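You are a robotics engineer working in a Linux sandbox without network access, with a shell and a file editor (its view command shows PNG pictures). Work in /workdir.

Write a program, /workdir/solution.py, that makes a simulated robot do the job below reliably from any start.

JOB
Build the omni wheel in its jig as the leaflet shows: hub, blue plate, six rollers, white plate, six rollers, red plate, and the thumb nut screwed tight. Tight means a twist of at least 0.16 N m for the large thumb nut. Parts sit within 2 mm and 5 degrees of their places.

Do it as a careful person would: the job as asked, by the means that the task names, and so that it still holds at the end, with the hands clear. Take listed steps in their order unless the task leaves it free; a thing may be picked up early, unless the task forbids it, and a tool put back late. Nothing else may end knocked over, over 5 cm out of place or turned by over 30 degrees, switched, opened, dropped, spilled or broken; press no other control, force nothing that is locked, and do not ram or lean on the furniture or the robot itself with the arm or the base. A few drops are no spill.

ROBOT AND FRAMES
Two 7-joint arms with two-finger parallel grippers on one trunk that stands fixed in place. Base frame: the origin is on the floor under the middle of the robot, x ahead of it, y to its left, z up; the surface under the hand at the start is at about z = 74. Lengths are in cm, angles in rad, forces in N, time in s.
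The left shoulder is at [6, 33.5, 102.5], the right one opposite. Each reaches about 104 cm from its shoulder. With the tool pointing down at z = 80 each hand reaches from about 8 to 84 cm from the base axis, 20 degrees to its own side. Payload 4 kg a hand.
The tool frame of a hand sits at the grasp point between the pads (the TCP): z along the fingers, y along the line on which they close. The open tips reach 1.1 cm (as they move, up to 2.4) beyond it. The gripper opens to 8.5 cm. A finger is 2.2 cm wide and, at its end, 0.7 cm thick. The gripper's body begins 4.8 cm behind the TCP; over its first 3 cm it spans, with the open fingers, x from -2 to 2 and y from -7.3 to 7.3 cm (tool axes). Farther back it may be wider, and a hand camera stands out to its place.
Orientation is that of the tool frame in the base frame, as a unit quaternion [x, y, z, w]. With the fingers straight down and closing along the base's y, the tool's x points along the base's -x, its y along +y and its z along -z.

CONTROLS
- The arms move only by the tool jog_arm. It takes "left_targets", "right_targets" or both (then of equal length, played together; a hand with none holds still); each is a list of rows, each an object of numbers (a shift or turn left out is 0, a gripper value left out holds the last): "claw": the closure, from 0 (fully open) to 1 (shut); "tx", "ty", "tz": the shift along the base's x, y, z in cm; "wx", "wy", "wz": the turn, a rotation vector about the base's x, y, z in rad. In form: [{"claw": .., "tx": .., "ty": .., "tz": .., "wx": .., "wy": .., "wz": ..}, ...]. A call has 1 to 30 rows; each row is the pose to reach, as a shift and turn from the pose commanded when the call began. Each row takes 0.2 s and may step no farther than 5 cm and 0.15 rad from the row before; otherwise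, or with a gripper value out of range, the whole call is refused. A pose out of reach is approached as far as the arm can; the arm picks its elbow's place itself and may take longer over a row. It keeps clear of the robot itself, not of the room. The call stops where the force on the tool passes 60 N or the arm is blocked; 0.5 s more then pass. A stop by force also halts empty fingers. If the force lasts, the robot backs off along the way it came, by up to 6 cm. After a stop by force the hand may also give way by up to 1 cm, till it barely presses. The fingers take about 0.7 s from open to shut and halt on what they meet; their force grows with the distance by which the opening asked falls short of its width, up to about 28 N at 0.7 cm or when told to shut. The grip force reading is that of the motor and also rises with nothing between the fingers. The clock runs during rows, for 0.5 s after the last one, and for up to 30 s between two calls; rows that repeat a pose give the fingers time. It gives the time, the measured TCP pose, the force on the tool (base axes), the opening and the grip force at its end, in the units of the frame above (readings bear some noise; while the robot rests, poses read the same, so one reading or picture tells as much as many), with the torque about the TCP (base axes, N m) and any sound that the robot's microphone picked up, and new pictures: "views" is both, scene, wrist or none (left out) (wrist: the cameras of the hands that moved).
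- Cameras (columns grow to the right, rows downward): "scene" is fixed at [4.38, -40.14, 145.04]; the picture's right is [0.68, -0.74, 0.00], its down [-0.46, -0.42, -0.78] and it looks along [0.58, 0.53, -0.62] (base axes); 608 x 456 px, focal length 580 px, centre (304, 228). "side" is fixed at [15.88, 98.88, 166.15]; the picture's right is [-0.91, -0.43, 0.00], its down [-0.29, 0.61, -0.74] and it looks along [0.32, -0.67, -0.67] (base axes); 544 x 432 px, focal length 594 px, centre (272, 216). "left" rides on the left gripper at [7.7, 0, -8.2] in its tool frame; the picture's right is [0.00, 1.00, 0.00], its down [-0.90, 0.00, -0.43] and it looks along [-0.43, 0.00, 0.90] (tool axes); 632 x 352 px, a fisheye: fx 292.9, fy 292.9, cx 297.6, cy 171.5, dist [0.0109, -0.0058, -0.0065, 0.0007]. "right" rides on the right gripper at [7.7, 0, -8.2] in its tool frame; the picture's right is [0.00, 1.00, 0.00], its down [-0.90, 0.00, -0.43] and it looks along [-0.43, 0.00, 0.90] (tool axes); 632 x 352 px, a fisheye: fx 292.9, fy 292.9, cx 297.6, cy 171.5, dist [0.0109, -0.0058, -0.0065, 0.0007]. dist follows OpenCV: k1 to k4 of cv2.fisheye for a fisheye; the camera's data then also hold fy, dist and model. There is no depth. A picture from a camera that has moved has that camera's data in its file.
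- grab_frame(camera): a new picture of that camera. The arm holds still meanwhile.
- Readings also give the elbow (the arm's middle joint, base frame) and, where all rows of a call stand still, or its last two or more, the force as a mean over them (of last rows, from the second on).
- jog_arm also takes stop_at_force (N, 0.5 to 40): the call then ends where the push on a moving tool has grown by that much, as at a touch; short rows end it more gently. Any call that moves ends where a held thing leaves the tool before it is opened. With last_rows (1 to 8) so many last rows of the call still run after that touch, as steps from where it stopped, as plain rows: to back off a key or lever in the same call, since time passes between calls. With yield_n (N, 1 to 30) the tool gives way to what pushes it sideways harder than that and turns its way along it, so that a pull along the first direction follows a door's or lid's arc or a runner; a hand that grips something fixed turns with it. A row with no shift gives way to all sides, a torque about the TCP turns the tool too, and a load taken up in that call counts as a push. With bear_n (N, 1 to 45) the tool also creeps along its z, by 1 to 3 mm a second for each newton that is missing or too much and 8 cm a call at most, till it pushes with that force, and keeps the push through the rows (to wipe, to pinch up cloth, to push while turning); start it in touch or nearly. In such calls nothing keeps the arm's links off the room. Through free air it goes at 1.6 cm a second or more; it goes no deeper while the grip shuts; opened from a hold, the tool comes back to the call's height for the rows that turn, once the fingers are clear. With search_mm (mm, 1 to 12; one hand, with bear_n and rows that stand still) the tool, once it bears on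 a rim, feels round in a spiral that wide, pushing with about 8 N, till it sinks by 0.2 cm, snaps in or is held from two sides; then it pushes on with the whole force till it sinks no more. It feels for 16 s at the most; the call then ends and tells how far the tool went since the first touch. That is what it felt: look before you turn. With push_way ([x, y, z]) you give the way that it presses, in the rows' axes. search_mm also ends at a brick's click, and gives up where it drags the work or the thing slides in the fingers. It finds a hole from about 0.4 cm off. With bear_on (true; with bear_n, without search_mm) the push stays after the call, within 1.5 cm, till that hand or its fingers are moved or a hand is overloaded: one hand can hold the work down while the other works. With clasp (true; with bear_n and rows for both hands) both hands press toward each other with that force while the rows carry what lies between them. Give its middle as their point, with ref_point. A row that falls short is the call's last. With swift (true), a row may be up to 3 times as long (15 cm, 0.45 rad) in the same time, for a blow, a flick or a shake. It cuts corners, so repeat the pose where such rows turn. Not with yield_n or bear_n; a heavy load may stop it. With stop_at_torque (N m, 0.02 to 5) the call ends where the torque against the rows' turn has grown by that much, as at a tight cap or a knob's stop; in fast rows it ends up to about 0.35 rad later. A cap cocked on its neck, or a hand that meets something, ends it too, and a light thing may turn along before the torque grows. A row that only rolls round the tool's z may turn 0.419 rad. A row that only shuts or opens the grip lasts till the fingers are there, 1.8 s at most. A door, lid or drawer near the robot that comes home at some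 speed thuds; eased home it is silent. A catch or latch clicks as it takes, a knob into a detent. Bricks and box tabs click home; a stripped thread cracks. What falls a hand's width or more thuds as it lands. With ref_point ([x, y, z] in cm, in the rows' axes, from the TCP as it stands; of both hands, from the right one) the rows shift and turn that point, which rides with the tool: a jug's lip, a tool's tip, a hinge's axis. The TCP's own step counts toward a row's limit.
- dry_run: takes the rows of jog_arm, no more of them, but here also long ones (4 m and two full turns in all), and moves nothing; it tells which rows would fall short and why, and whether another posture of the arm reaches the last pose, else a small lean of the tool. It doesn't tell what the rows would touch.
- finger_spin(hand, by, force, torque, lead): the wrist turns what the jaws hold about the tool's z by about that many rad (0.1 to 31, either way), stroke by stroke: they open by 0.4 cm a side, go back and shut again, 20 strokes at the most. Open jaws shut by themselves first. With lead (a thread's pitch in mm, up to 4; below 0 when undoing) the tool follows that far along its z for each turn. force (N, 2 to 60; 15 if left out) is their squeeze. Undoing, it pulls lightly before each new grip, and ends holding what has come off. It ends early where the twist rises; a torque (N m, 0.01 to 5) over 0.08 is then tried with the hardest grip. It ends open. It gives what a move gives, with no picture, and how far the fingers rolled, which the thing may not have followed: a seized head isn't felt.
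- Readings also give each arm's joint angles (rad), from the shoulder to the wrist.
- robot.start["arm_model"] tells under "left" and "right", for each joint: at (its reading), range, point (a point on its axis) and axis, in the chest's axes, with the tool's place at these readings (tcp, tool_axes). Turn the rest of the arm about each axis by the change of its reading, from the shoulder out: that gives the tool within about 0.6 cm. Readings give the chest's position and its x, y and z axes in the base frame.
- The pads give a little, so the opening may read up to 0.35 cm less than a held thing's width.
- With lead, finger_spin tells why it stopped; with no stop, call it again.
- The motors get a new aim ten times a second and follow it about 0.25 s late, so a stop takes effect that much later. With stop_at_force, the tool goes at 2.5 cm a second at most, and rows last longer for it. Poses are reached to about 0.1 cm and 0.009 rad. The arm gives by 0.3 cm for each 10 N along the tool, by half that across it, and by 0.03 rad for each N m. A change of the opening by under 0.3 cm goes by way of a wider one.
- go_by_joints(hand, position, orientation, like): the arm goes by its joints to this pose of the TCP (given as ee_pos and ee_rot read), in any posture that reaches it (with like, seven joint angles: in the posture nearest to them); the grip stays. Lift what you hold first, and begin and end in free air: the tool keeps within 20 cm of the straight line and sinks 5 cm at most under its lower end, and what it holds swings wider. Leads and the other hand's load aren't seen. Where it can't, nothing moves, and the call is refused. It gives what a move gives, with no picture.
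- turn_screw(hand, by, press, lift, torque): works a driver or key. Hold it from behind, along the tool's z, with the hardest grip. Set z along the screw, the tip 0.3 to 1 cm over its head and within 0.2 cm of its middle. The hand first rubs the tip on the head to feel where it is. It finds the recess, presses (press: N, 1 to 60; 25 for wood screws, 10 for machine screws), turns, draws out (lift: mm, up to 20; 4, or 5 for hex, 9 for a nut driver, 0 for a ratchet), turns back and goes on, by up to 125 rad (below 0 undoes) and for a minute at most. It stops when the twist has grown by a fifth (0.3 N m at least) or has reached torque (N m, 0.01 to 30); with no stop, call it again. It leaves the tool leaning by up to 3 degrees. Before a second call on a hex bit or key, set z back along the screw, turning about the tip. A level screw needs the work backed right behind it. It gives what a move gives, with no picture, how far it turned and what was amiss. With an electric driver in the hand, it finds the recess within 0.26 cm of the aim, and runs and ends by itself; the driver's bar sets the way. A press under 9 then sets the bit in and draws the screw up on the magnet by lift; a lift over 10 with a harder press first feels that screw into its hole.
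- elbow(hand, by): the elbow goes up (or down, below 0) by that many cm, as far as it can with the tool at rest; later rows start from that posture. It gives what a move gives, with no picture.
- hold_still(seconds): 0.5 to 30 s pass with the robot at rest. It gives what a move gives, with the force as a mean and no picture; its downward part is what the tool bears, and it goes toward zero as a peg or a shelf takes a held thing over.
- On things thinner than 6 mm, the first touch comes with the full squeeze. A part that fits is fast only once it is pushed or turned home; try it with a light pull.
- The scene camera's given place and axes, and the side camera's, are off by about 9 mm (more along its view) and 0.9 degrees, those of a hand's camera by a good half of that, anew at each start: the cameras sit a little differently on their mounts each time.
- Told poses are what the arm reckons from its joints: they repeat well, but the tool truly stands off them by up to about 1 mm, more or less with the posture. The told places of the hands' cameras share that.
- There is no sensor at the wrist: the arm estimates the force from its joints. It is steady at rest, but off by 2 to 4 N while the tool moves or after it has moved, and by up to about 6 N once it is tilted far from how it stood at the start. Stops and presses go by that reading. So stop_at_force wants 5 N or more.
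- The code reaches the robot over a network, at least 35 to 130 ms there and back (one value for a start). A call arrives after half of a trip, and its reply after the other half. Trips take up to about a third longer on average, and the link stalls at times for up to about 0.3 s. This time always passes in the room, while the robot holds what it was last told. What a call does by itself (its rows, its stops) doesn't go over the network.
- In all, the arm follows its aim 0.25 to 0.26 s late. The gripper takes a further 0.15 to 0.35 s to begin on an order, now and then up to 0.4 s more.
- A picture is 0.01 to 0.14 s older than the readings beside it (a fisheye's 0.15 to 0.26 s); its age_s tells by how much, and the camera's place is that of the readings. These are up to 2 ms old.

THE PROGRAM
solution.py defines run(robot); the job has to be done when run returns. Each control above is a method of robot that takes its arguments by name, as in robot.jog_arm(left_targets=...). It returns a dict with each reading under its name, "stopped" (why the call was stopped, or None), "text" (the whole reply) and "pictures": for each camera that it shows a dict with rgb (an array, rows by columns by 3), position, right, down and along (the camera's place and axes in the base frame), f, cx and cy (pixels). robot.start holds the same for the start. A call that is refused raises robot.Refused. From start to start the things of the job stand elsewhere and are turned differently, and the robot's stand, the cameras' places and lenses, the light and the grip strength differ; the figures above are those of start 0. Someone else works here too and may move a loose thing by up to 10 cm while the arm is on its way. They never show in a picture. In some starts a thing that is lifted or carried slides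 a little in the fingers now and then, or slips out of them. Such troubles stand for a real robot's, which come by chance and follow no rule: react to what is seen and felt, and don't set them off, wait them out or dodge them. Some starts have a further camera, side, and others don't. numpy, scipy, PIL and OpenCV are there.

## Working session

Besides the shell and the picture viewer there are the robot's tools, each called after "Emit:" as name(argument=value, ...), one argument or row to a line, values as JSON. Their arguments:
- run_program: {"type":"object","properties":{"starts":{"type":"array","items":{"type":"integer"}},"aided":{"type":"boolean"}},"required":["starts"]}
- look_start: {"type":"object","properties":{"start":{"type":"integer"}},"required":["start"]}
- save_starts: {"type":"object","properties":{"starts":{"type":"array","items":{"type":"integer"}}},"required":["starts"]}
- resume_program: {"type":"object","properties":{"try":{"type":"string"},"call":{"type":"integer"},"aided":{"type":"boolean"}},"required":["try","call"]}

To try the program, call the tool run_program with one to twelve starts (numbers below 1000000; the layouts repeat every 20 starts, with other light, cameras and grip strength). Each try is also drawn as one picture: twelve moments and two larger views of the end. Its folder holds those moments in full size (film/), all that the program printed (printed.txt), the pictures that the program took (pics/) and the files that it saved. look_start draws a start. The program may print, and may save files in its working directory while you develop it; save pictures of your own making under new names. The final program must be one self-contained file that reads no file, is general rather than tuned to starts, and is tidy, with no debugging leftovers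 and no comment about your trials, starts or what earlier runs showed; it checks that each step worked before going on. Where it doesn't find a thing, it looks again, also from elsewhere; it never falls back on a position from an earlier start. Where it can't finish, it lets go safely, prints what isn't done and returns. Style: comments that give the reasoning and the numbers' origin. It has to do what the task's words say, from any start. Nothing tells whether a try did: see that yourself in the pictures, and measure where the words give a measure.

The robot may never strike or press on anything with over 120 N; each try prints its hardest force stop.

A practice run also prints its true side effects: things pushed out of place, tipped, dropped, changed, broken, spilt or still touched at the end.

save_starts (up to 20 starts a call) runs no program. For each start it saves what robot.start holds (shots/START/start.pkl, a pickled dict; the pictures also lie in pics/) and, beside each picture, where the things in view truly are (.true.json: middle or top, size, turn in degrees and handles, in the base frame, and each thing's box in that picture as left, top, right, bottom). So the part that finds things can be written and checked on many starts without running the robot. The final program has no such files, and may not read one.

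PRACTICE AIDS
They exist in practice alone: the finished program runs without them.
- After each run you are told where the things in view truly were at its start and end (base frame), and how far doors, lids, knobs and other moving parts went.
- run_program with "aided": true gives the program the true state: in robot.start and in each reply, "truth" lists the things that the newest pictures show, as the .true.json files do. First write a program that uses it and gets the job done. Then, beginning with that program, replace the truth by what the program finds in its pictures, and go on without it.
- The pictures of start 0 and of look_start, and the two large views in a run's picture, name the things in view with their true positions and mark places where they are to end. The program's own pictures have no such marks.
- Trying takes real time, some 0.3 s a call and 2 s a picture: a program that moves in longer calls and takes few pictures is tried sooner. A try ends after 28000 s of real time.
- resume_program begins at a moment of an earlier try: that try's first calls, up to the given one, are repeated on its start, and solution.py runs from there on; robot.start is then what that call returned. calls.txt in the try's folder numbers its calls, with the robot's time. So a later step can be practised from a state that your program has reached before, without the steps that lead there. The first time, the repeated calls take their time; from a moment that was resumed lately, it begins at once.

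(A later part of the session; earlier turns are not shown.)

Emit:
run_program(
  starts=[130,131,132,133,134,135,136,137,138,139],
)

```text
start 130: the program ran to its end; ended at 747 s after 350 calls; force stops 0; side effects: none; picture: runs/028_start130/film.png
truly, at the start (base frame, cm): hex hub middle [53.2, 4.3, 75.9], turned 15.0 degrees; lower plate middle [48.3, 12.0, 76.5], turned -58.0 degrees; roller middle [62.6, -31.3, 76.2], turned -165.0 degrees; roller middle [58.2, -32.5, 76.2], turned -165.0 degrees; roller middle [53.7, -33.7, 76.2], turned -165.0 degrees; roller middle [49.3, -35.0, 76.2], turned -165.0 degrees; roller middle [61.0, -25.5, 76.2], turned -165.0 degrees; roller middle [56.6, -26.7, 76.2], turned -165.0 degrees; middle plate middle [42.8, 24.3, 77.2], turned -66.0 degrees; roller middle [52.2, -28.0, 76.2], turned -165.0 degrees; roller middle [47.7, -29.2, 76.2], turned -165.0 degrees; roller middle [59.4, -19.7, 76.2], turned -165.0 degrees; roller middle [55.0, -20.9, 76.2], turned -165.0 degrees; roller middle [50.6, -22.2, 76.2], turned -165.0 degrees; roller middle [46.1, -23.4, 76.2], turned -165.0 degrees; upper plate middle [60.2, 17.3, 76.4], turned -66.0 degrees
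truly, at the end (base frame, cm): hex hub middle [54.5, -5.0, 77.7], turned 30.0 degrees; lower plate middle [54.5, -5.0, 76.3], turned -90.0 degrees; roller middle [59.0, -2.4, 76.5], turned -151.0 degrees; roller middle [50.1, -7.5, 76.5], turned -151.0 degrees; roller middle [54.6, 0.2, 76.5], turned -90.0 degrees; roller middle [54.5, -10.1, 76.5], turned -90.0 degrees; roller middle [59.0, -7.6, 76.5], turned 150.0 degrees; roller middle [50.1, -2.4, 76.5], turned 150.0 degrees; middle plate middle [54.5, -5.0, 78.0], turned -90.0 degrees; roller middle [57.1, -0.6, 78.9], turned -120.0 degrees; roller middle [52.0, -9.4, 78.9], turned -120.0 degrees; roller middle [59.7, -5.0, 78.9], turned 179.0 degrees; roller middle [49.4, -5.0, 78.9], turned 180.0 degrees; roller middle [57.1, -9.5, 78.9], turned 119.0 degrees; roller middle [51.9, -0.5, 78.9], turned 120.0 degrees; upper plate middle [54.5, -5.0, 79.6], turned -30.0 degrees
The wheel is built and its nut is tight.

start 131: the program ran to its end; ended at 802 s after 389 calls; force stops 0; side effects: none; picture: runs/028_start131/film.png
truly, at the start (base frame, cm): hex hub middle [75.8, -3.5, 77.2], turned 90.0 degrees; lower plate middle [54.2, 17.6, 76.5], turned -105.0 degrees; roller middle [66.4, -35.8, 76.2], turned 166.0 degrees; roller middle [61.9, -34.7, 76.2], turned 166.0 degrees; roller middle [57.4, -33.6, 76.2], turned 166.0 degrees; roller middle [53.0, -32.5, 76.2], turned 166.0 degrees; roller middle [67.8, -30.0, 76.2], turned 166.0 degrees; roller middle [63.3, -28.9, 76.2], turned 166.0 degrees; middle plate middle [57.6, 30.7, 77.2], turned -105.0 degrees; roller middle [58.9, -27.8, 76.2], turned 166.0 degrees; roller middle [54.4, -26.6, 76.2], turned 166.0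 degrees; roller middle [69.3, -24.1, 76.2], turned 166.0 degrees; roller middle [64.8, -23.0, 76.2], turned 166.0 degrees; roller middle [60.3, -21.9, 76.2], turned 166.0 degrees; roller middle [55.9, -20.8, 76.2], turned 166.0 degrees; upper plate middle [66.8, 14.3, 76.4], turned -105.0 degrees
truly, at the end (base frame, cm): hex hub middle [64.5, -5.0, 77.7], turned 90.0 degrees; lower plate middle [64.5, -5.0, 76.3], turned -91.0 degrees; roller middle [69.0, -2.6, 76.5], turned 29.0 degrees; roller middle [60.0, -7.5, 76.5], turned -152.0 degrees; roller middle [68.9, -7.7, 76.5], turned 149.0 degrees; roller middle [60.1, -2.4, 76.5], turned 149.0 degrees; roller middle [64.6, 0.1, 76.5], turned -91.0 degrees; roller middle [64.4, -10.2, 76.5], turned -91.0 degrees; middle plate middle [64.5, -5.0, 78.0], turned -91.0 degrees; roller middle [69.7, -5.1, 78.9], turned -1.0 degrees; roller middle [59.4, -5.0, 78.9], turned -1.0 degrees; roller middle [67.2, -0.6, 78.9], turned -121.0 degrees; roller middle [67.0, -9.5, 78.9], turned 119.0 degrees; roller middle [61.9, -9.5, 78.9], turned 59.0 degrees; roller middle [62.0, -0.5, 78.9], turned 119.0 degrees; upper plate middle [64.5, -5.0, 79.6], turned -91.0 degrees
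blue plate: it slipped out of the fingers
The wheel is built and its nut is tight.

start 132: the program ran to its end; ended at 758 s after 354 calls; force stops 0; side effects: none; picture: runs/028_start132/film.png
truly, at the start (base frame, cm): hex hub middle [74.0, -8.5, 77.2], turned -89.0 degrees; lower plate middle [52.0, 16.7, 76.5], turned -100.0 degrees; roller middle [69.3, -37.2, 76.2], turned 157.0 degrees; roller middle [65.0, -35.4, 76.2], turned 157.0 degrees; roller middle [60.8, -33.6, 76.2], turned 157.0 degrees; roller middle [56.6, -31.8, 76.2], turned 157.0 degrees; roller middle [71.6, -31.7, 76.2], turned 157.0 degrees; roller middle [67.4, -29.9, 76.2], turned 157.0 degrees; middle plate middle [54.4, 30.1, 77.2], turned -100.0 degrees; roller middle [63.2, -28.1, 76.2], turned 157.0 degrees; roller middle [58.9, -26.3, 76.2], turned 157.0 degrees; roller middle [74.0, -26.2, 76.2], turned 157.0 degrees; roller middle [69.7, -24.3, 76.2], turned 157.0 degrees; roller middle [65.5, -22.5, 76.2], turned 157.0 degrees; roller middle [61.3, -20.7, 76.2], turned 157.0 degrees; upper plate middle [64.8, 14.4, 76.4], turned -100.0 degrees
truly, at the end (base frame, cm): hex hub middle [59.5, -5.0, 77.7], turned -90.0 degrees; lower plate middle [59.5, -5.0, 76.3], turned -90.0 degrees; roller middle [64.0, -2.4, 76.5], turned -150.0 degrees; roller middle [55.1, -7.6, 76.5], turned -150.0 degrees; roller middle [64.0, -7.5, 76.5], turned -30.0 degrees; roller middle [55.1, -2.4, 76.5], turned -30.0 degrees; roller middle [59.5, 0.2, 76.5], turned 90.0 degrees; roller middle [59.6, -10.2, 76.5], turned 90.0 degrees; middle plate middle [59.5, -5.0, 78.0], turned -150.0 degrees; roller middle [64.7, -5.0, 78.9], turned -180.0 degrees;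 roller middle [54.4, -5.0, 78.9], turned -180.0 degrees; roller middle [62.2, -9.5, 78.9], turned 120.0 degrees; roller middle [62.1, -0.5, 78.9], turned -121.0 degrees; roller middle [57.0, -0.5, 78.9], turned 120.0 degrees; roller middle [57.0, -9.5, 78.9], turned -120.0 degrees; upper plate middle [59.5, -5.0, 79.6], turned -90.0 degrees
white plate: it slipped out of the fingers
The wheel is built and its nut is tight.

start 133: the program ran to its end; ended at 712 s after 320 calls; force stops 0; side effects: none; picture: runs/028_start133/film.png
truly, at the start (base frame, cm): hex hub middle [59.8, 5.9, 77.6], turned -173.0 degrees; lower plate middle [57.2, 21.9, 76.5], turned -88.0 degrees; roller middle [63.7, -28.2, 76.2], turned 160.0 degrees; roller middle [59.4, -26.6, 76.2], turned 160.0 degrees; roller middle [55.1, -25.0, 76.2], turned 160.0 degrees; roller middle [50.8, -23.4, 76.2], turned 160.0 degrees; roller middle [65.8, -22.6, 76.2], turned 160.0 degrees; roller middle [61.5, -21.0, 76.2], turned 160.0 degrees; middle plate middle [56.8, 35.5, 77.2], turned -88.0 degrees; roller middle [57.1, -19.4, 76.2], turned 160.0 degrees; roller middle [52.8, -17.8, 76.2], turned 160.0 degrees; roller middle [67.9, -16.9, 76.2], turned 160.0 degrees; roller middle [63.5, -15.3, 76.2], turned 160.0 degrees; roller middle [59.2, -13.7, 76.2], turned 160.0 degrees; roller middle [54.9, -12.1, 76.2], turned 160.0 degrees; upper plate middle [70.2, 22.3, 76.4], turned -88.0 degrees
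truly, at the end (base frame, cm): hex hub middle [59.5, 0.0, 77.7], turned -150.0 degrees; lower plate middle [59.5, 0.0, 76.3], turned -90.0 degrees; roller middle [55.1, -2.6, 76.5], turned -150.0 degrees; roller middle [64.0, 2.5, 76.5], turned -150.0 degrees; roller middle [64.0, -2.6, 76.5], turned 149.0 degrees; roller middle [55.1, 2.6, 76.5], turned 150.0 degrees; roller middle [59.6, 5.1, 76.5], turned -90.0 degrees; roller middle [59.5, -5.1, 76.5], turned 90.0 degrees; middle plate middle [59.5, 0.0, 78.0], turned -30.0 degrees; roller middle [54.4, 0.0, 78.9], turned -180.0 degrees; roller middle [64.7, 0.0, 78.9], turned 180.0 degrees; roller middle [62.1, -4.5, 78.9], turned 120.0 degrees; roller middle [57.0, 4.5, 78.9], turned -59.0 degrees; roller middle [62.1, 4.5, 78.9], turned -121.0 degrees; roller middle [57.0, -4.4, 78.9], turned -120.0 degrees; upper plate middle [59.5, 0.0, 79.6], turned -90.0 degrees
The wheel is built and its nut is tight.

start 134: the program ran to its end; ended at 748 s after 354 calls; force stops 0; side effects: none; picture: runs/028_start134/film.png
truly, at the start (base frame, cm): hex hub middle [72.0, 1.0, 77.2], turned 28.0 degrees; lower plate middle [55.1, 19.1, 76.5], turned -87.0 degrees; roller middle [57.3, -28.1, 76.2], turned 169.0 degrees; roller middle [52.7, -27.2, 76.2], turned 169.0 degrees; roller middle [48.2, -26.4, 76.2], turned 169.0 degrees; roller middle [43.7, -25.6, 76.2], turned 169.0 degrees; roller middle [58.4, -22.2, 76.2], turned 169.0 degrees; roller middle [53.8, -21.3, 76.2], turned 169.0 degrees; middle plate middle [54.4, 32.7, 77.2], turned -87.0 degrees; roller middle [49.3, -20.5, 76.2], turned 169.0 degrees; roller middle [44.8, -19.7, 76.2], turned 169.0 degrees; roller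 middle [59.5, -16.3, 76.2], turned 169.0 degrees; roller middle [54.9, -15.4, 76.2], turned 169.0 degrees; roller middle [50.4, -14.6, 76.2], turned 169.0 degrees; roller middle [45.9, -13.8, 76.2], turned 169.0 degrees; upper plate middle [68.1, 19.8, 76.4], turned -87.0 degrees
truly, at the end (base frame, cm): hex hub middle [59.5, 0.0, 77.7], turned 31.0 degrees; lower plate middle [59.5, 0.0, 76.3], turned -90.0 degrees; roller middle [55.1, -2.6, 76.5], turned -149.0 degrees; roller middle [63.9, 2.6, 76.5], turned 30.0 degrees; roller middle [63.9, -2.5, 76.5], turned -30.0 degrees; roller middle [55.0, 2.6, 76.5], turned 151.0 degrees; roller middle [59.5, 5.1, 76.5], turned -89.0 degrees; roller middle [59.5, -5.2, 76.5], turned 90.0 degrees; middle plate middle [59.5, 0.0, 78.0], turned -90.0 degrees; roller middle [64.7, 0.1, 78.9], turned -180.0 degrees; roller middle [54.4, 0.0, 78.9], turned -180.0 degrees; roller middle [62.0, 4.5, 78.9], turned -119.0 degrees; roller middle [62.1, -4.4, 78.9], turned 120.0 degrees; roller middle [57.0, -4.5, 78.9], turned -120.0 degrees; roller middle [56.9, 4.4, 78.9], turned -60.0 degrees; upper plate middle [59.5, 0.0, 79.6], turned -90.0 degrees
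roller 11: it does not show in its seat
The wheel is built and its nut is tight.

start 135: the program ran to its end; ended at 727 s after 338 calls; force stops 0; side effects: none; picture: runs/028_start135/film.png
truly, at the start (base frame, cm): hex hub middle [40.4, -3.6, 77.2], turned -110.0 degrees; lower plate middle [54.5, 16.2, 76.5], turned -88.0 degrees; roller middle [63.3, -29.9, 76.2], turned -169.0 degrees; roller middle [58.8, -30.8, 76.2], turned -169.0 degrees; roller middle [54.3, -31.7, 76.2], turned -169.0 degrees; roller middle [49.8, -32.6, 76.2], turned -169.0 degrees; roller middle [62.2, -24.1, 76.2], turned -169.0 degrees; roller middle [57.7, -24.9, 76.2], turned -169.0 degrees; middle plate middle [53.9, 29.8, 77.2], turned -88.0 degrees; roller middle [53.1, -25.8, 76.2], turned -169.0 degrees; roller middle [48.6, -26.7, 76.2], turned -169.0 degrees; roller middle [61.0, -18.2, 76.2], turned -169.0 degrees; roller middle [56.5, -19.0, 76.2], turned -169.0 degrees; roller middle [52.0, -19.9, 76.2], turned -169.0 degrees; roller middle [47.5, -20.8, 76.2], turned -169.0 degrees; upper plate middle [67.5, 16.8, 76.4], turned -88.0 degrees
truly, at the end (base frame, cm): hex hub middle [54.5, 0.0, 77.7], turned -89.0 degrees; lower plate middle [54.5, 0.0, 76.3], turned -89.0 degrees; roller middle [58.9, 2.6, 76.5], turned -150.0 degrees; roller middle [50.1, -2.6, 76.5], turned -149.0 degrees; roller middle [54.4, 5.2, 76.5], turned -90.0 degrees; roller middle [54.5, -5.2, 76.5], turned -90.0 degrees; roller middle [58.9, -2.5, 76.5], turned -29.0 degrees; roller middle [50.0, 2.5, 76.5], turned 150.0 degrees; middle plate middle [54.5, 0.0, 78.0], turned -90.0 degrees; roller middle [57.0, 4.5, 78.9], turned 61.0 degrees;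 roller middle [52.0, -4.4, 78.9], turned -119.0 degrees; roller middle [59.7, 0.1, 78.9], turned 180.0 degrees; roller middle [49.4, 0.0, 78.9], turned -180.0 degrees; roller middle [51.9, 4.5, 78.9], turned -60.0 degrees; roller middle [57.1, -4.4, 78.9], turned 120.0 degrees; upper plate middle [54.5, 0.0, 79.6], turned -90.0 degrees
The wheel is built and its nut is tight.

start 136: the program ran to its end; ended at 1384 s after 356 calls; force stops 0; side effects: none; picture: runs/028_start136/film.png
truly, at the start (base frame, cm): hex hub middle [49.4, 4.6, 77.2], turned -81.0 degrees; lower plate middle [58.1, 24.7, 76.5], turned -93.0 degrees; roller middle [59.1, -22.6, 76.2], turned 170.0 degrees; roller middle [54.6, -21.8, 76.2], turned 170.0 degrees; roller middle [50.1, -20.9, 76.2], turned 170.0 degrees; roller middle [45.6, -20.1, 76.2], turned 170.0 degrees; roller middle [60.2, -16.7, 76.2], turned 170.0 degrees; roller middle [55.7, -15.9, 76.2], turned 170.0 degrees; middle plate middle [58.8, 38.3, 77.2], turned -93.0 degrees; roller middle [51.2, -15.0, 76.2], turned 170.0 degrees; roller middle [46.7, -14.2, 76.2], turned 170.0 degrees; roller middle [61.3, -10.8, 76.2], turned 170.0 degrees; roller middle [56.8, -10.0, 76.2], turned 170.0 degrees; roller middle [52.3, -9.1, 76.2], turned 170.0 degrees; roller middle [47.8, -8.3, 76.2], turned 170.0 degrees; upper plate middle [71.0, 24.0, 76.4], turned -93.0 degrees
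truly, at the end (base frame, cm): hex hub middle [54.4, -3.9, 75.4], turned -86.0 degrees; lower plate middle [58.1, 24.7, 76.5], turned -93.0 degrees; roller middle [59.1, -22.6, 76.2], turned 170.0 degrees; roller middle [54.6, -21.8, 76.2], turned 170.0 degrees; roller middle [50.1, -20.9, 76.2], turned 170.0 degrees; roller middle [45.6, -20.1, 76.2], turned 170.0 degrees; roller middle [60.2, -16.7, 76.2], turned 170.0 degrees; roller middle [55.7, -15.9, 76.2], turned 170.0 degrees; middle plate middle [58.8, 38.3, 77.2], turned -93.0 degrees; roller middle [51.2, -15.0, 76.2], turned 170.0 degrees; roller middle [46.7, -14.2, 76.2], turned 170.0 degrees; roller middle [61.3, -10.8, 76.2], turned 170.0 degrees; roller middle [56.8, -10.0, 76.2], turned 170.0 degrees; roller middle [52.3, -9.1, 76.2], turned 170.0 degrees; roller middle [47.8, -8.3, 76.2], turned 170.0 degrees; upper plate middle [71.0, 24.0, 76.4], turned -93.0 degrees
hub: it slipped out of the fingers
hub: the grip missed
hub: the grip missed
hub: the grip missed
hub: it is not where it was
hub: the grip missed
hub: it is not where it was
hub: the grip missed
Not done: hub, blue plate, roller 1, roller 2, roller 3, roller 4, roller 5, roller 6, white plate, roller 7, roller 8, roller 9, roller 10, roller 11, roller 12, red plate, thumb nut, tightening, straightening

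start 137: the program ran to its end; ended at 701 s after 335 calls; force stops 0; side effects: none; picture: runs/028_start137/film.png
truly, at the start (base frame, cm): hex hub middle [49.8, -1.5, 77.2], turned 100.0 degrees; lower plate middle [57.6, 21.9, 76.5], turned -88.0 degrees; roller middle [62.9, -33.6, 76.2], turned 144.0 degrees; roller middle [59.2, -30.9, 76.2], turned 144.0 degrees; roller middle [55.4, -28.2, 76.2], turned 144.0 degrees; roller middle [51.7, -25.5, 76.2], turned 144.0 degrees; roller middle [66.4, -28.8, 76.2], turned 144.0 degrees; roller middle [62.7, -26.0, 76.2], turned 144.0 degrees; middle plate middle [57.1, 35.5, 77.2], turned -88.0 degrees; roller middle [59.0, -23.3, 76.2], turned 144.0 degrees; roller middle [55.3, -20.6, 76.2], turned 144.0 degrees; roller middle [69.9, -23.9, 76.2], turned 144.0 degrees; roller middle [66.2, -21.2, 76.2], turned 144.0 degrees; roller middle [62.5, -18.5, 76.2], turned 144.0 degrees; roller middle [58.8, -15.8, 76.2], turned 144.0 degrees; upper plate middle [70.6, 22.4, 76.4], turned -88.0 degrees
truly, at the end (base frame, cm): hex hub middle [59.5, 0.0, 77.7], turned 90.0 degrees; lower plate middle [59.5, 0.0, 76.3], turned -90.0 degrees; roller middle [64.0, -2.6, 76.5], turned 150.0 degrees; roller middle [55.1, 2.6, 76.5], turned 150.0 degrees; roller middle [55.1, -2.6, 76.5], turned -150.0 degrees; roller middle [64.0, 2.6, 76.5], turned -150.0 degrees; roller middle [59.5, -5.1, 76.5], turned 89.0 degrees; roller middle [59.6, 5.2, 76.5], turned -90.0 degrees; middle plate middle [59.5, 0.0, 78.0], turned -90.0 degrees; roller middle [54.4, 0.0, 78.9], turned 0.0 degrees; roller middle [64.7, 0.0, 78.9], turned -180.0 degrees; roller middle [62.1, -4.5, 78.9], turned 120.0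 degrees; roller middle [57.0, 4.4, 78.9], turned 120.0 degrees; roller middle [62.1, 4.5, 78.9], turned -120.0 degrees; roller middle [57.0, -4.4, 78.9], turned -120.0 degrees; upper plate middle [59.5, 0.0, 79.6], turned -90.0 degrees
The wheel is built and its nut is tight.

start 138: the program ran to its end; ended at 764 s after 365 calls; force stops 0; side effects: none; picture: runs/028_start138/film.png
truly, at the start (base frame, cm): hex hub middle [58.9, 6.6, 77.6], turned -142.0 degrees; lower plate middle [53.2, 20.6, 76.5], turned -65.0 degrees; roller middle [62.9, -31.3, 76.2], turned 166.0 degrees; roller middle [58.4, -30.1, 76.2], turned 166.0 degrees; roller middle [53.9, -29.0, 76.2], turned 166.0 degrees; roller middle [49.5, -27.9, 76.2], turned 166.0 degrees; roller middle [64.3, -25.4, 76.2], turned 166.0 degrees; roller middle [59.9, -24.3, 76.2], turned 166.0 degrees; middle plate middle [47.4, 32.9, 77.2], turned -65.0 degrees; roller middle [55.4, -23.2, 76.2], turned 166.0 degrees; roller middle [51.0, -22.0, 76.2], turned 166.0 degrees; roller middle [65.8, -19.6, 76.2], turned 166.0 degrees; roller middle [61.4, -18.5, 76.2], turned 166.0 degrees; roller middle [56.9, -17.4, 76.2], turned 166.0 degrees; roller middle [52.4, -16.2, 76.2], turned 166.0 degrees; upper plate middle [65.0, 26.2, 76.4], turned -65.0 degrees
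truly, at the end (base frame, cm): hex hub middle [59.5, 0.0, 77.7], turned -150.0 degrees; lower plate middle [59.5, 0.0, 76.3], turned -90.0 degrees; roller middle [55.1, -2.5, 76.5], turned -150.0 degrees; roller middle [64.0, 2.7, 76.5], turned -150.0 degrees; roller middle [64.0, -2.5, 76.5], turned 150.0 degrees; roller middle [55.1, 2.6, 76.5], turned 150.0 degrees; roller middle [59.5, 5.2, 76.5], turned 90.0 degrees; roller middle [59.6, -5.1, 76.5], turned 90.0 degrees; middle plate middle [59.5, 0.0, 78.0], turned -90.0 degrees; roller middle [64.7, 0.0, 78.9], turned -180.0 degrees; roller middle [54.4, 0.0, 78.9], turned -180.0 degrees; roller middle [62.1, 4.5, 78.9], turned -120.0 degrees; roller middle [62.1, -4.4, 78.9], turned -60.0 degrees; roller middle [57.0, -4.4, 78.9], turned -120.0 degrees; roller middle [57.0, 4.5, 78.9], turned -59.0 degrees; upper plate middle [59.5, 0.0, 79.6], turned -90.0 degrees
The wheel is built and its nut is tight.

start 139: the program ran to its end; ended at 740 s after 339 calls; force stops 0; side effects: none; picture: runs/028_start139/film.png
truly, at the start (base frame, cm): hex hub middle [69.2, -3.0, 77.2], turned 175.0 degrees; lower plate middle [57.8, 12.7, 76.5], turned -90.0 degrees; roller middle [65.8, -35.2, 76.2], turned 174.0 degrees; roller middle [61.2, -34.8, 76.2], turned 174.0 degrees; roller middle [56.7, -34.3, 76.2], turned 174.0 degrees; roller middle [52.1, -33.9, 76.2], turned 174.0 degrees; roller middle [66.4, -29.3, 76.2], turned 174.0 degrees; roller middle [61.8, -28.8, 76.2], turned 174.0 degrees; middle plate middle [57.8, 26.3, 77.2], turned -90.0 degrees; roller middle [57.2, -28.4, 76.2], turned 174.0 degrees; roller middle [52.7, -27.9, 76.2], turned 174.0 degrees; roller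 middle [67.0, -23.3, 76.2], turned 174.0 degrees; roller middle [62.4, -22.8, 76.2], turned 174.0 degrees; roller middle [57.8, -22.4, 76.2], turned 174.0 degrees; roller middle [53.3, -21.9, 76.2], turned 174.0 degrees; upper plate middle [70.8, 12.7, 76.4], turned -90.0 degrees
truly, at the end (base frame, cm): hex hub middle [59.5, -5.0, 77.7], turned 150.0 degrees; lower plate middle [59.5, -5.0, 76.3], turned -90.0 degrees; roller middle [64.0, -2.4, 76.5], turned -150.0 degrees; roller middle [55.0, -7.6, 76.5], turned -151.0 degrees; roller middle [64.0, -7.6, 76.5], turned 150.0 degrees; roller middle [55.1, -2.4, 76.5], turned 149.0 degrees; roller middle [59.5, 0.1, 76.5], turned -90.0 degrees; roller middle [59.5, -10.1, 76.5], turned -91.0 degrees; middle plate middle [59.5, -5.0, 78.0], turned -90.0 degrees; roller middle [64.7, -5.0, 78.9], turned 0.0 degrees; roller middle [54.4, -5.0, 78.9], turned 0.0 degrees; roller middle [62.1, -0.5, 78.9], turned -119.0 degrees; roller middle [56.9, -9.5, 78.9], turned 60.0 degrees; roller middle [62.1, -9.4, 78.9], turned 120.0 degrees; roller middle [57.0, -0.6, 78.9], turned 120.0 degrees; upper plate middle [59.5, -5.0, 79.6], turned -90.0 degrees
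The wheel is built and its nut is tight.
```

```bash
cd /workdir && cut -c1-200 runs/028_start136/calls.txt | head -120; ls runs/028_start136/pics/*.png | xargs -n1 basename | tr '\n' ' '
```

```text
1 16.7 s go_by_joints
2 19.6 s go_by_joints
3 21.1 s jog_arm
4 21.2 s grab_frame
5 24.4 s jog_arm
6 24.4 s grab_frame
7 27.6 s jog_arm
8 27.7 s grab_frame
9 30.8 s jog_arm
10 32.4 s jog_arm
11 32.5 s grab_frame
12 35.8 s jog_arm
13 35.9 s grab_frame
14 39.5 s jog_arm
15 39.5 s grab_frame
16 43.3 s jog_arm
17 43.4 s grab_frame
18 59.8 s jog_arm
19 59.8 s grab_frame
20 61.6 s jog_arm
21 61.7 s grab_frame
22 65.4 s jog_arm
23 67.1 s jog_arm
24 69.8 s jog_arm
25 72.8 s jog_arm
26 72.8 s grab_frame
27 77.9 s jog_arm
28 78.0 s grab_frame
29 83.0 s jog_arm
30 83.1 s grab_frame
31 118.5 s jog_arm
32 121.0 s jog_arm
33 125.2 s jog_arm
34 125.3 s grab_frame
35 128.3 s jog_arm
36 128.4 s grab_frame
37 131.6 s jog_arm
38 131.7 s grab_frame
39 134.5 s jog_arm
40 137.9 s jog_arm
41 137.9 s grab_frame
42 141.2 s jog_arm
43 141.2 s grab_frame
44 144.9 s jog_arm
45 144.9 s grab_frame
46 148.8 s jog_arm
47 148.8 s grab_frame
48 182.0 s jog_arm
49 188.2 s jog_arm
50 192.9 s jog_arm
51 193.0 s grab_frame
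52 196.2 s jog_arm
53 196.3 s grab_frame
54 199.5 s jog_arm
55 199.5 s grab_frame
56 205.1 s jog_arm
57 208.6 s jog_arm
58 214.2 s jog_arm
59 219.0 s jog_arm
60 219.0 s grab_frame
61 222.4 s jog_arm
62 222.5 s grab_frame
63 226.2 s jog_arm
64 226.2 s grab_frame
65 229.8 s jog_arm
66 229.9 s grab_frame
67 265.2 s jog_arm
68 268.6 s jog_arm
69 272.7 s jog_arm
70 272.7 s grab_frame
71 274.5 s jog_arm
72 274.5 s grab_frame
73 279.1 s jog_arm
74 280.2 s jog_arm
75 281.8 s jog_arm
76 284.4 s jog_arm
77 284.4 s grab_frame
78 289.5 s jog_arm
79 289.5 s grab_frame
80 294.6 s jog_arm
81 294.6 s grab_frame
82 328.0 s jog_arm
83 328.1 s grab_frame
84 331.1 s jog_arm
85 331.1 s grab_frame
86 334.4 s jog_arm
87 334.4 s grab_frame
88 338.9 s jog_arm
89 344.4 s jog_arm
90 345.1 s jog_arm
91 345.2 s grab_frame
92 348.4 s jog_arm
93 348.5 s grab_frame
94 352.1 s jog_arm
95 352.2 s grab_frame
96 355.8 s jog_arm
97 355.9 s grab_frame
98 390.0 s jog_arm
99 392.4 s jog_arm
100 392.5 s grab_frame
101 395.7 s jog_arm
102 395.8 s grab_frame
103 398.9 s jog_arm
104 399.0 s grab_frame
105 401.8 s jog_arm
106 403.4 s jog_arm
107 403.4 s grab_frame
108 406.9 s jog_arm
109 406.9 s grab_frame
110 410.6 s jog_arm
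111 410.6 s grab_frame
112 414.1 s jog_arm
113 414.1 s grab_frame
114 447.3 s jog_arm
115 447.4 s grab_frame
116 449.1 s jog_arm
117 449.2 s grab_frame
118 452.9 s jog_arm
119 453.0 s grab_frame
120 454.8 s jog_arm
000_left.png 000_right.png 000_scene.png 000_side.png 005_right.png 008_right.png 010_right.png 014_left.png 017_left.png 019_left.png 022_left.png 025_left.png 027_left.png 034_left.png 037_left.png 040_left.png 046_right.png 048_right.png 050_right.png 054_left.png 056_left.png 059_left.png 061_left.png 067_right.png 069_right.png 071_right.png 078_left.png 080_left.png 082_left.png 084_left.png 089_right.png 091_right.png 097_right.png 099_right.png 101_right.png 104_right.png 106_right.png 108_right.png 112_left.png 115_left.png 117_left.png 119_left.png 123_right.png 125_right.png 127_right.png 130_left.png 132_left.png 135_left.png 137_left.png 140_left.png 142_left.png 144_left.png 146_left.png 151_left.png 153_left.png 156_left.png 161_right.png 163_right.png 165_right.png 168_left.png 170_left.png 172_left.png 175_left.png 180_right.png 182_right.png 184_right.png 190_left.png 192_left.png 194_left.png 196_left.png 199_left.png 201_left.png 206_left.png 208_left.png 210_left.png 215_right.png 217_right.png 219_right.png 223_left.png 225_left.png 227_left.png 229_left.png 232_left.png 234_left.png 236_left.png 238_left.png 240_left.png 244_right.png 246_right.png 248_right.png 251_left.png 253_left.png 255_left.png 257_left.png 261_right.png 263_right.png 265_right.png 268_left.png 270_left.png 272_left.png 274_left.png 278_right.png 280_right.png 283_right.png 285_right.png 290_right.png 292_right.png 294_right.png 299_right.png 301_right.png 303_right.png 308_left.png 310_left.png 312_left.png 314_left.png 320_right.png 322_right.png 324_right.png 328_left.png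 330_left.png 332_left.png 334_left.png 337_left.png 339_left.png 341_left.png 343_left.png 345_left.png 348_right.png 350_right.png 352_right.png 356_left.png 358_left.png 360_left.png 362_left.png 365_right.png 367_right.png 369_right.png 372_left.png 375_left.png 377_left.png 379_left.png 383_right.png 385_right.png 390_left.png 392_left.png 
```

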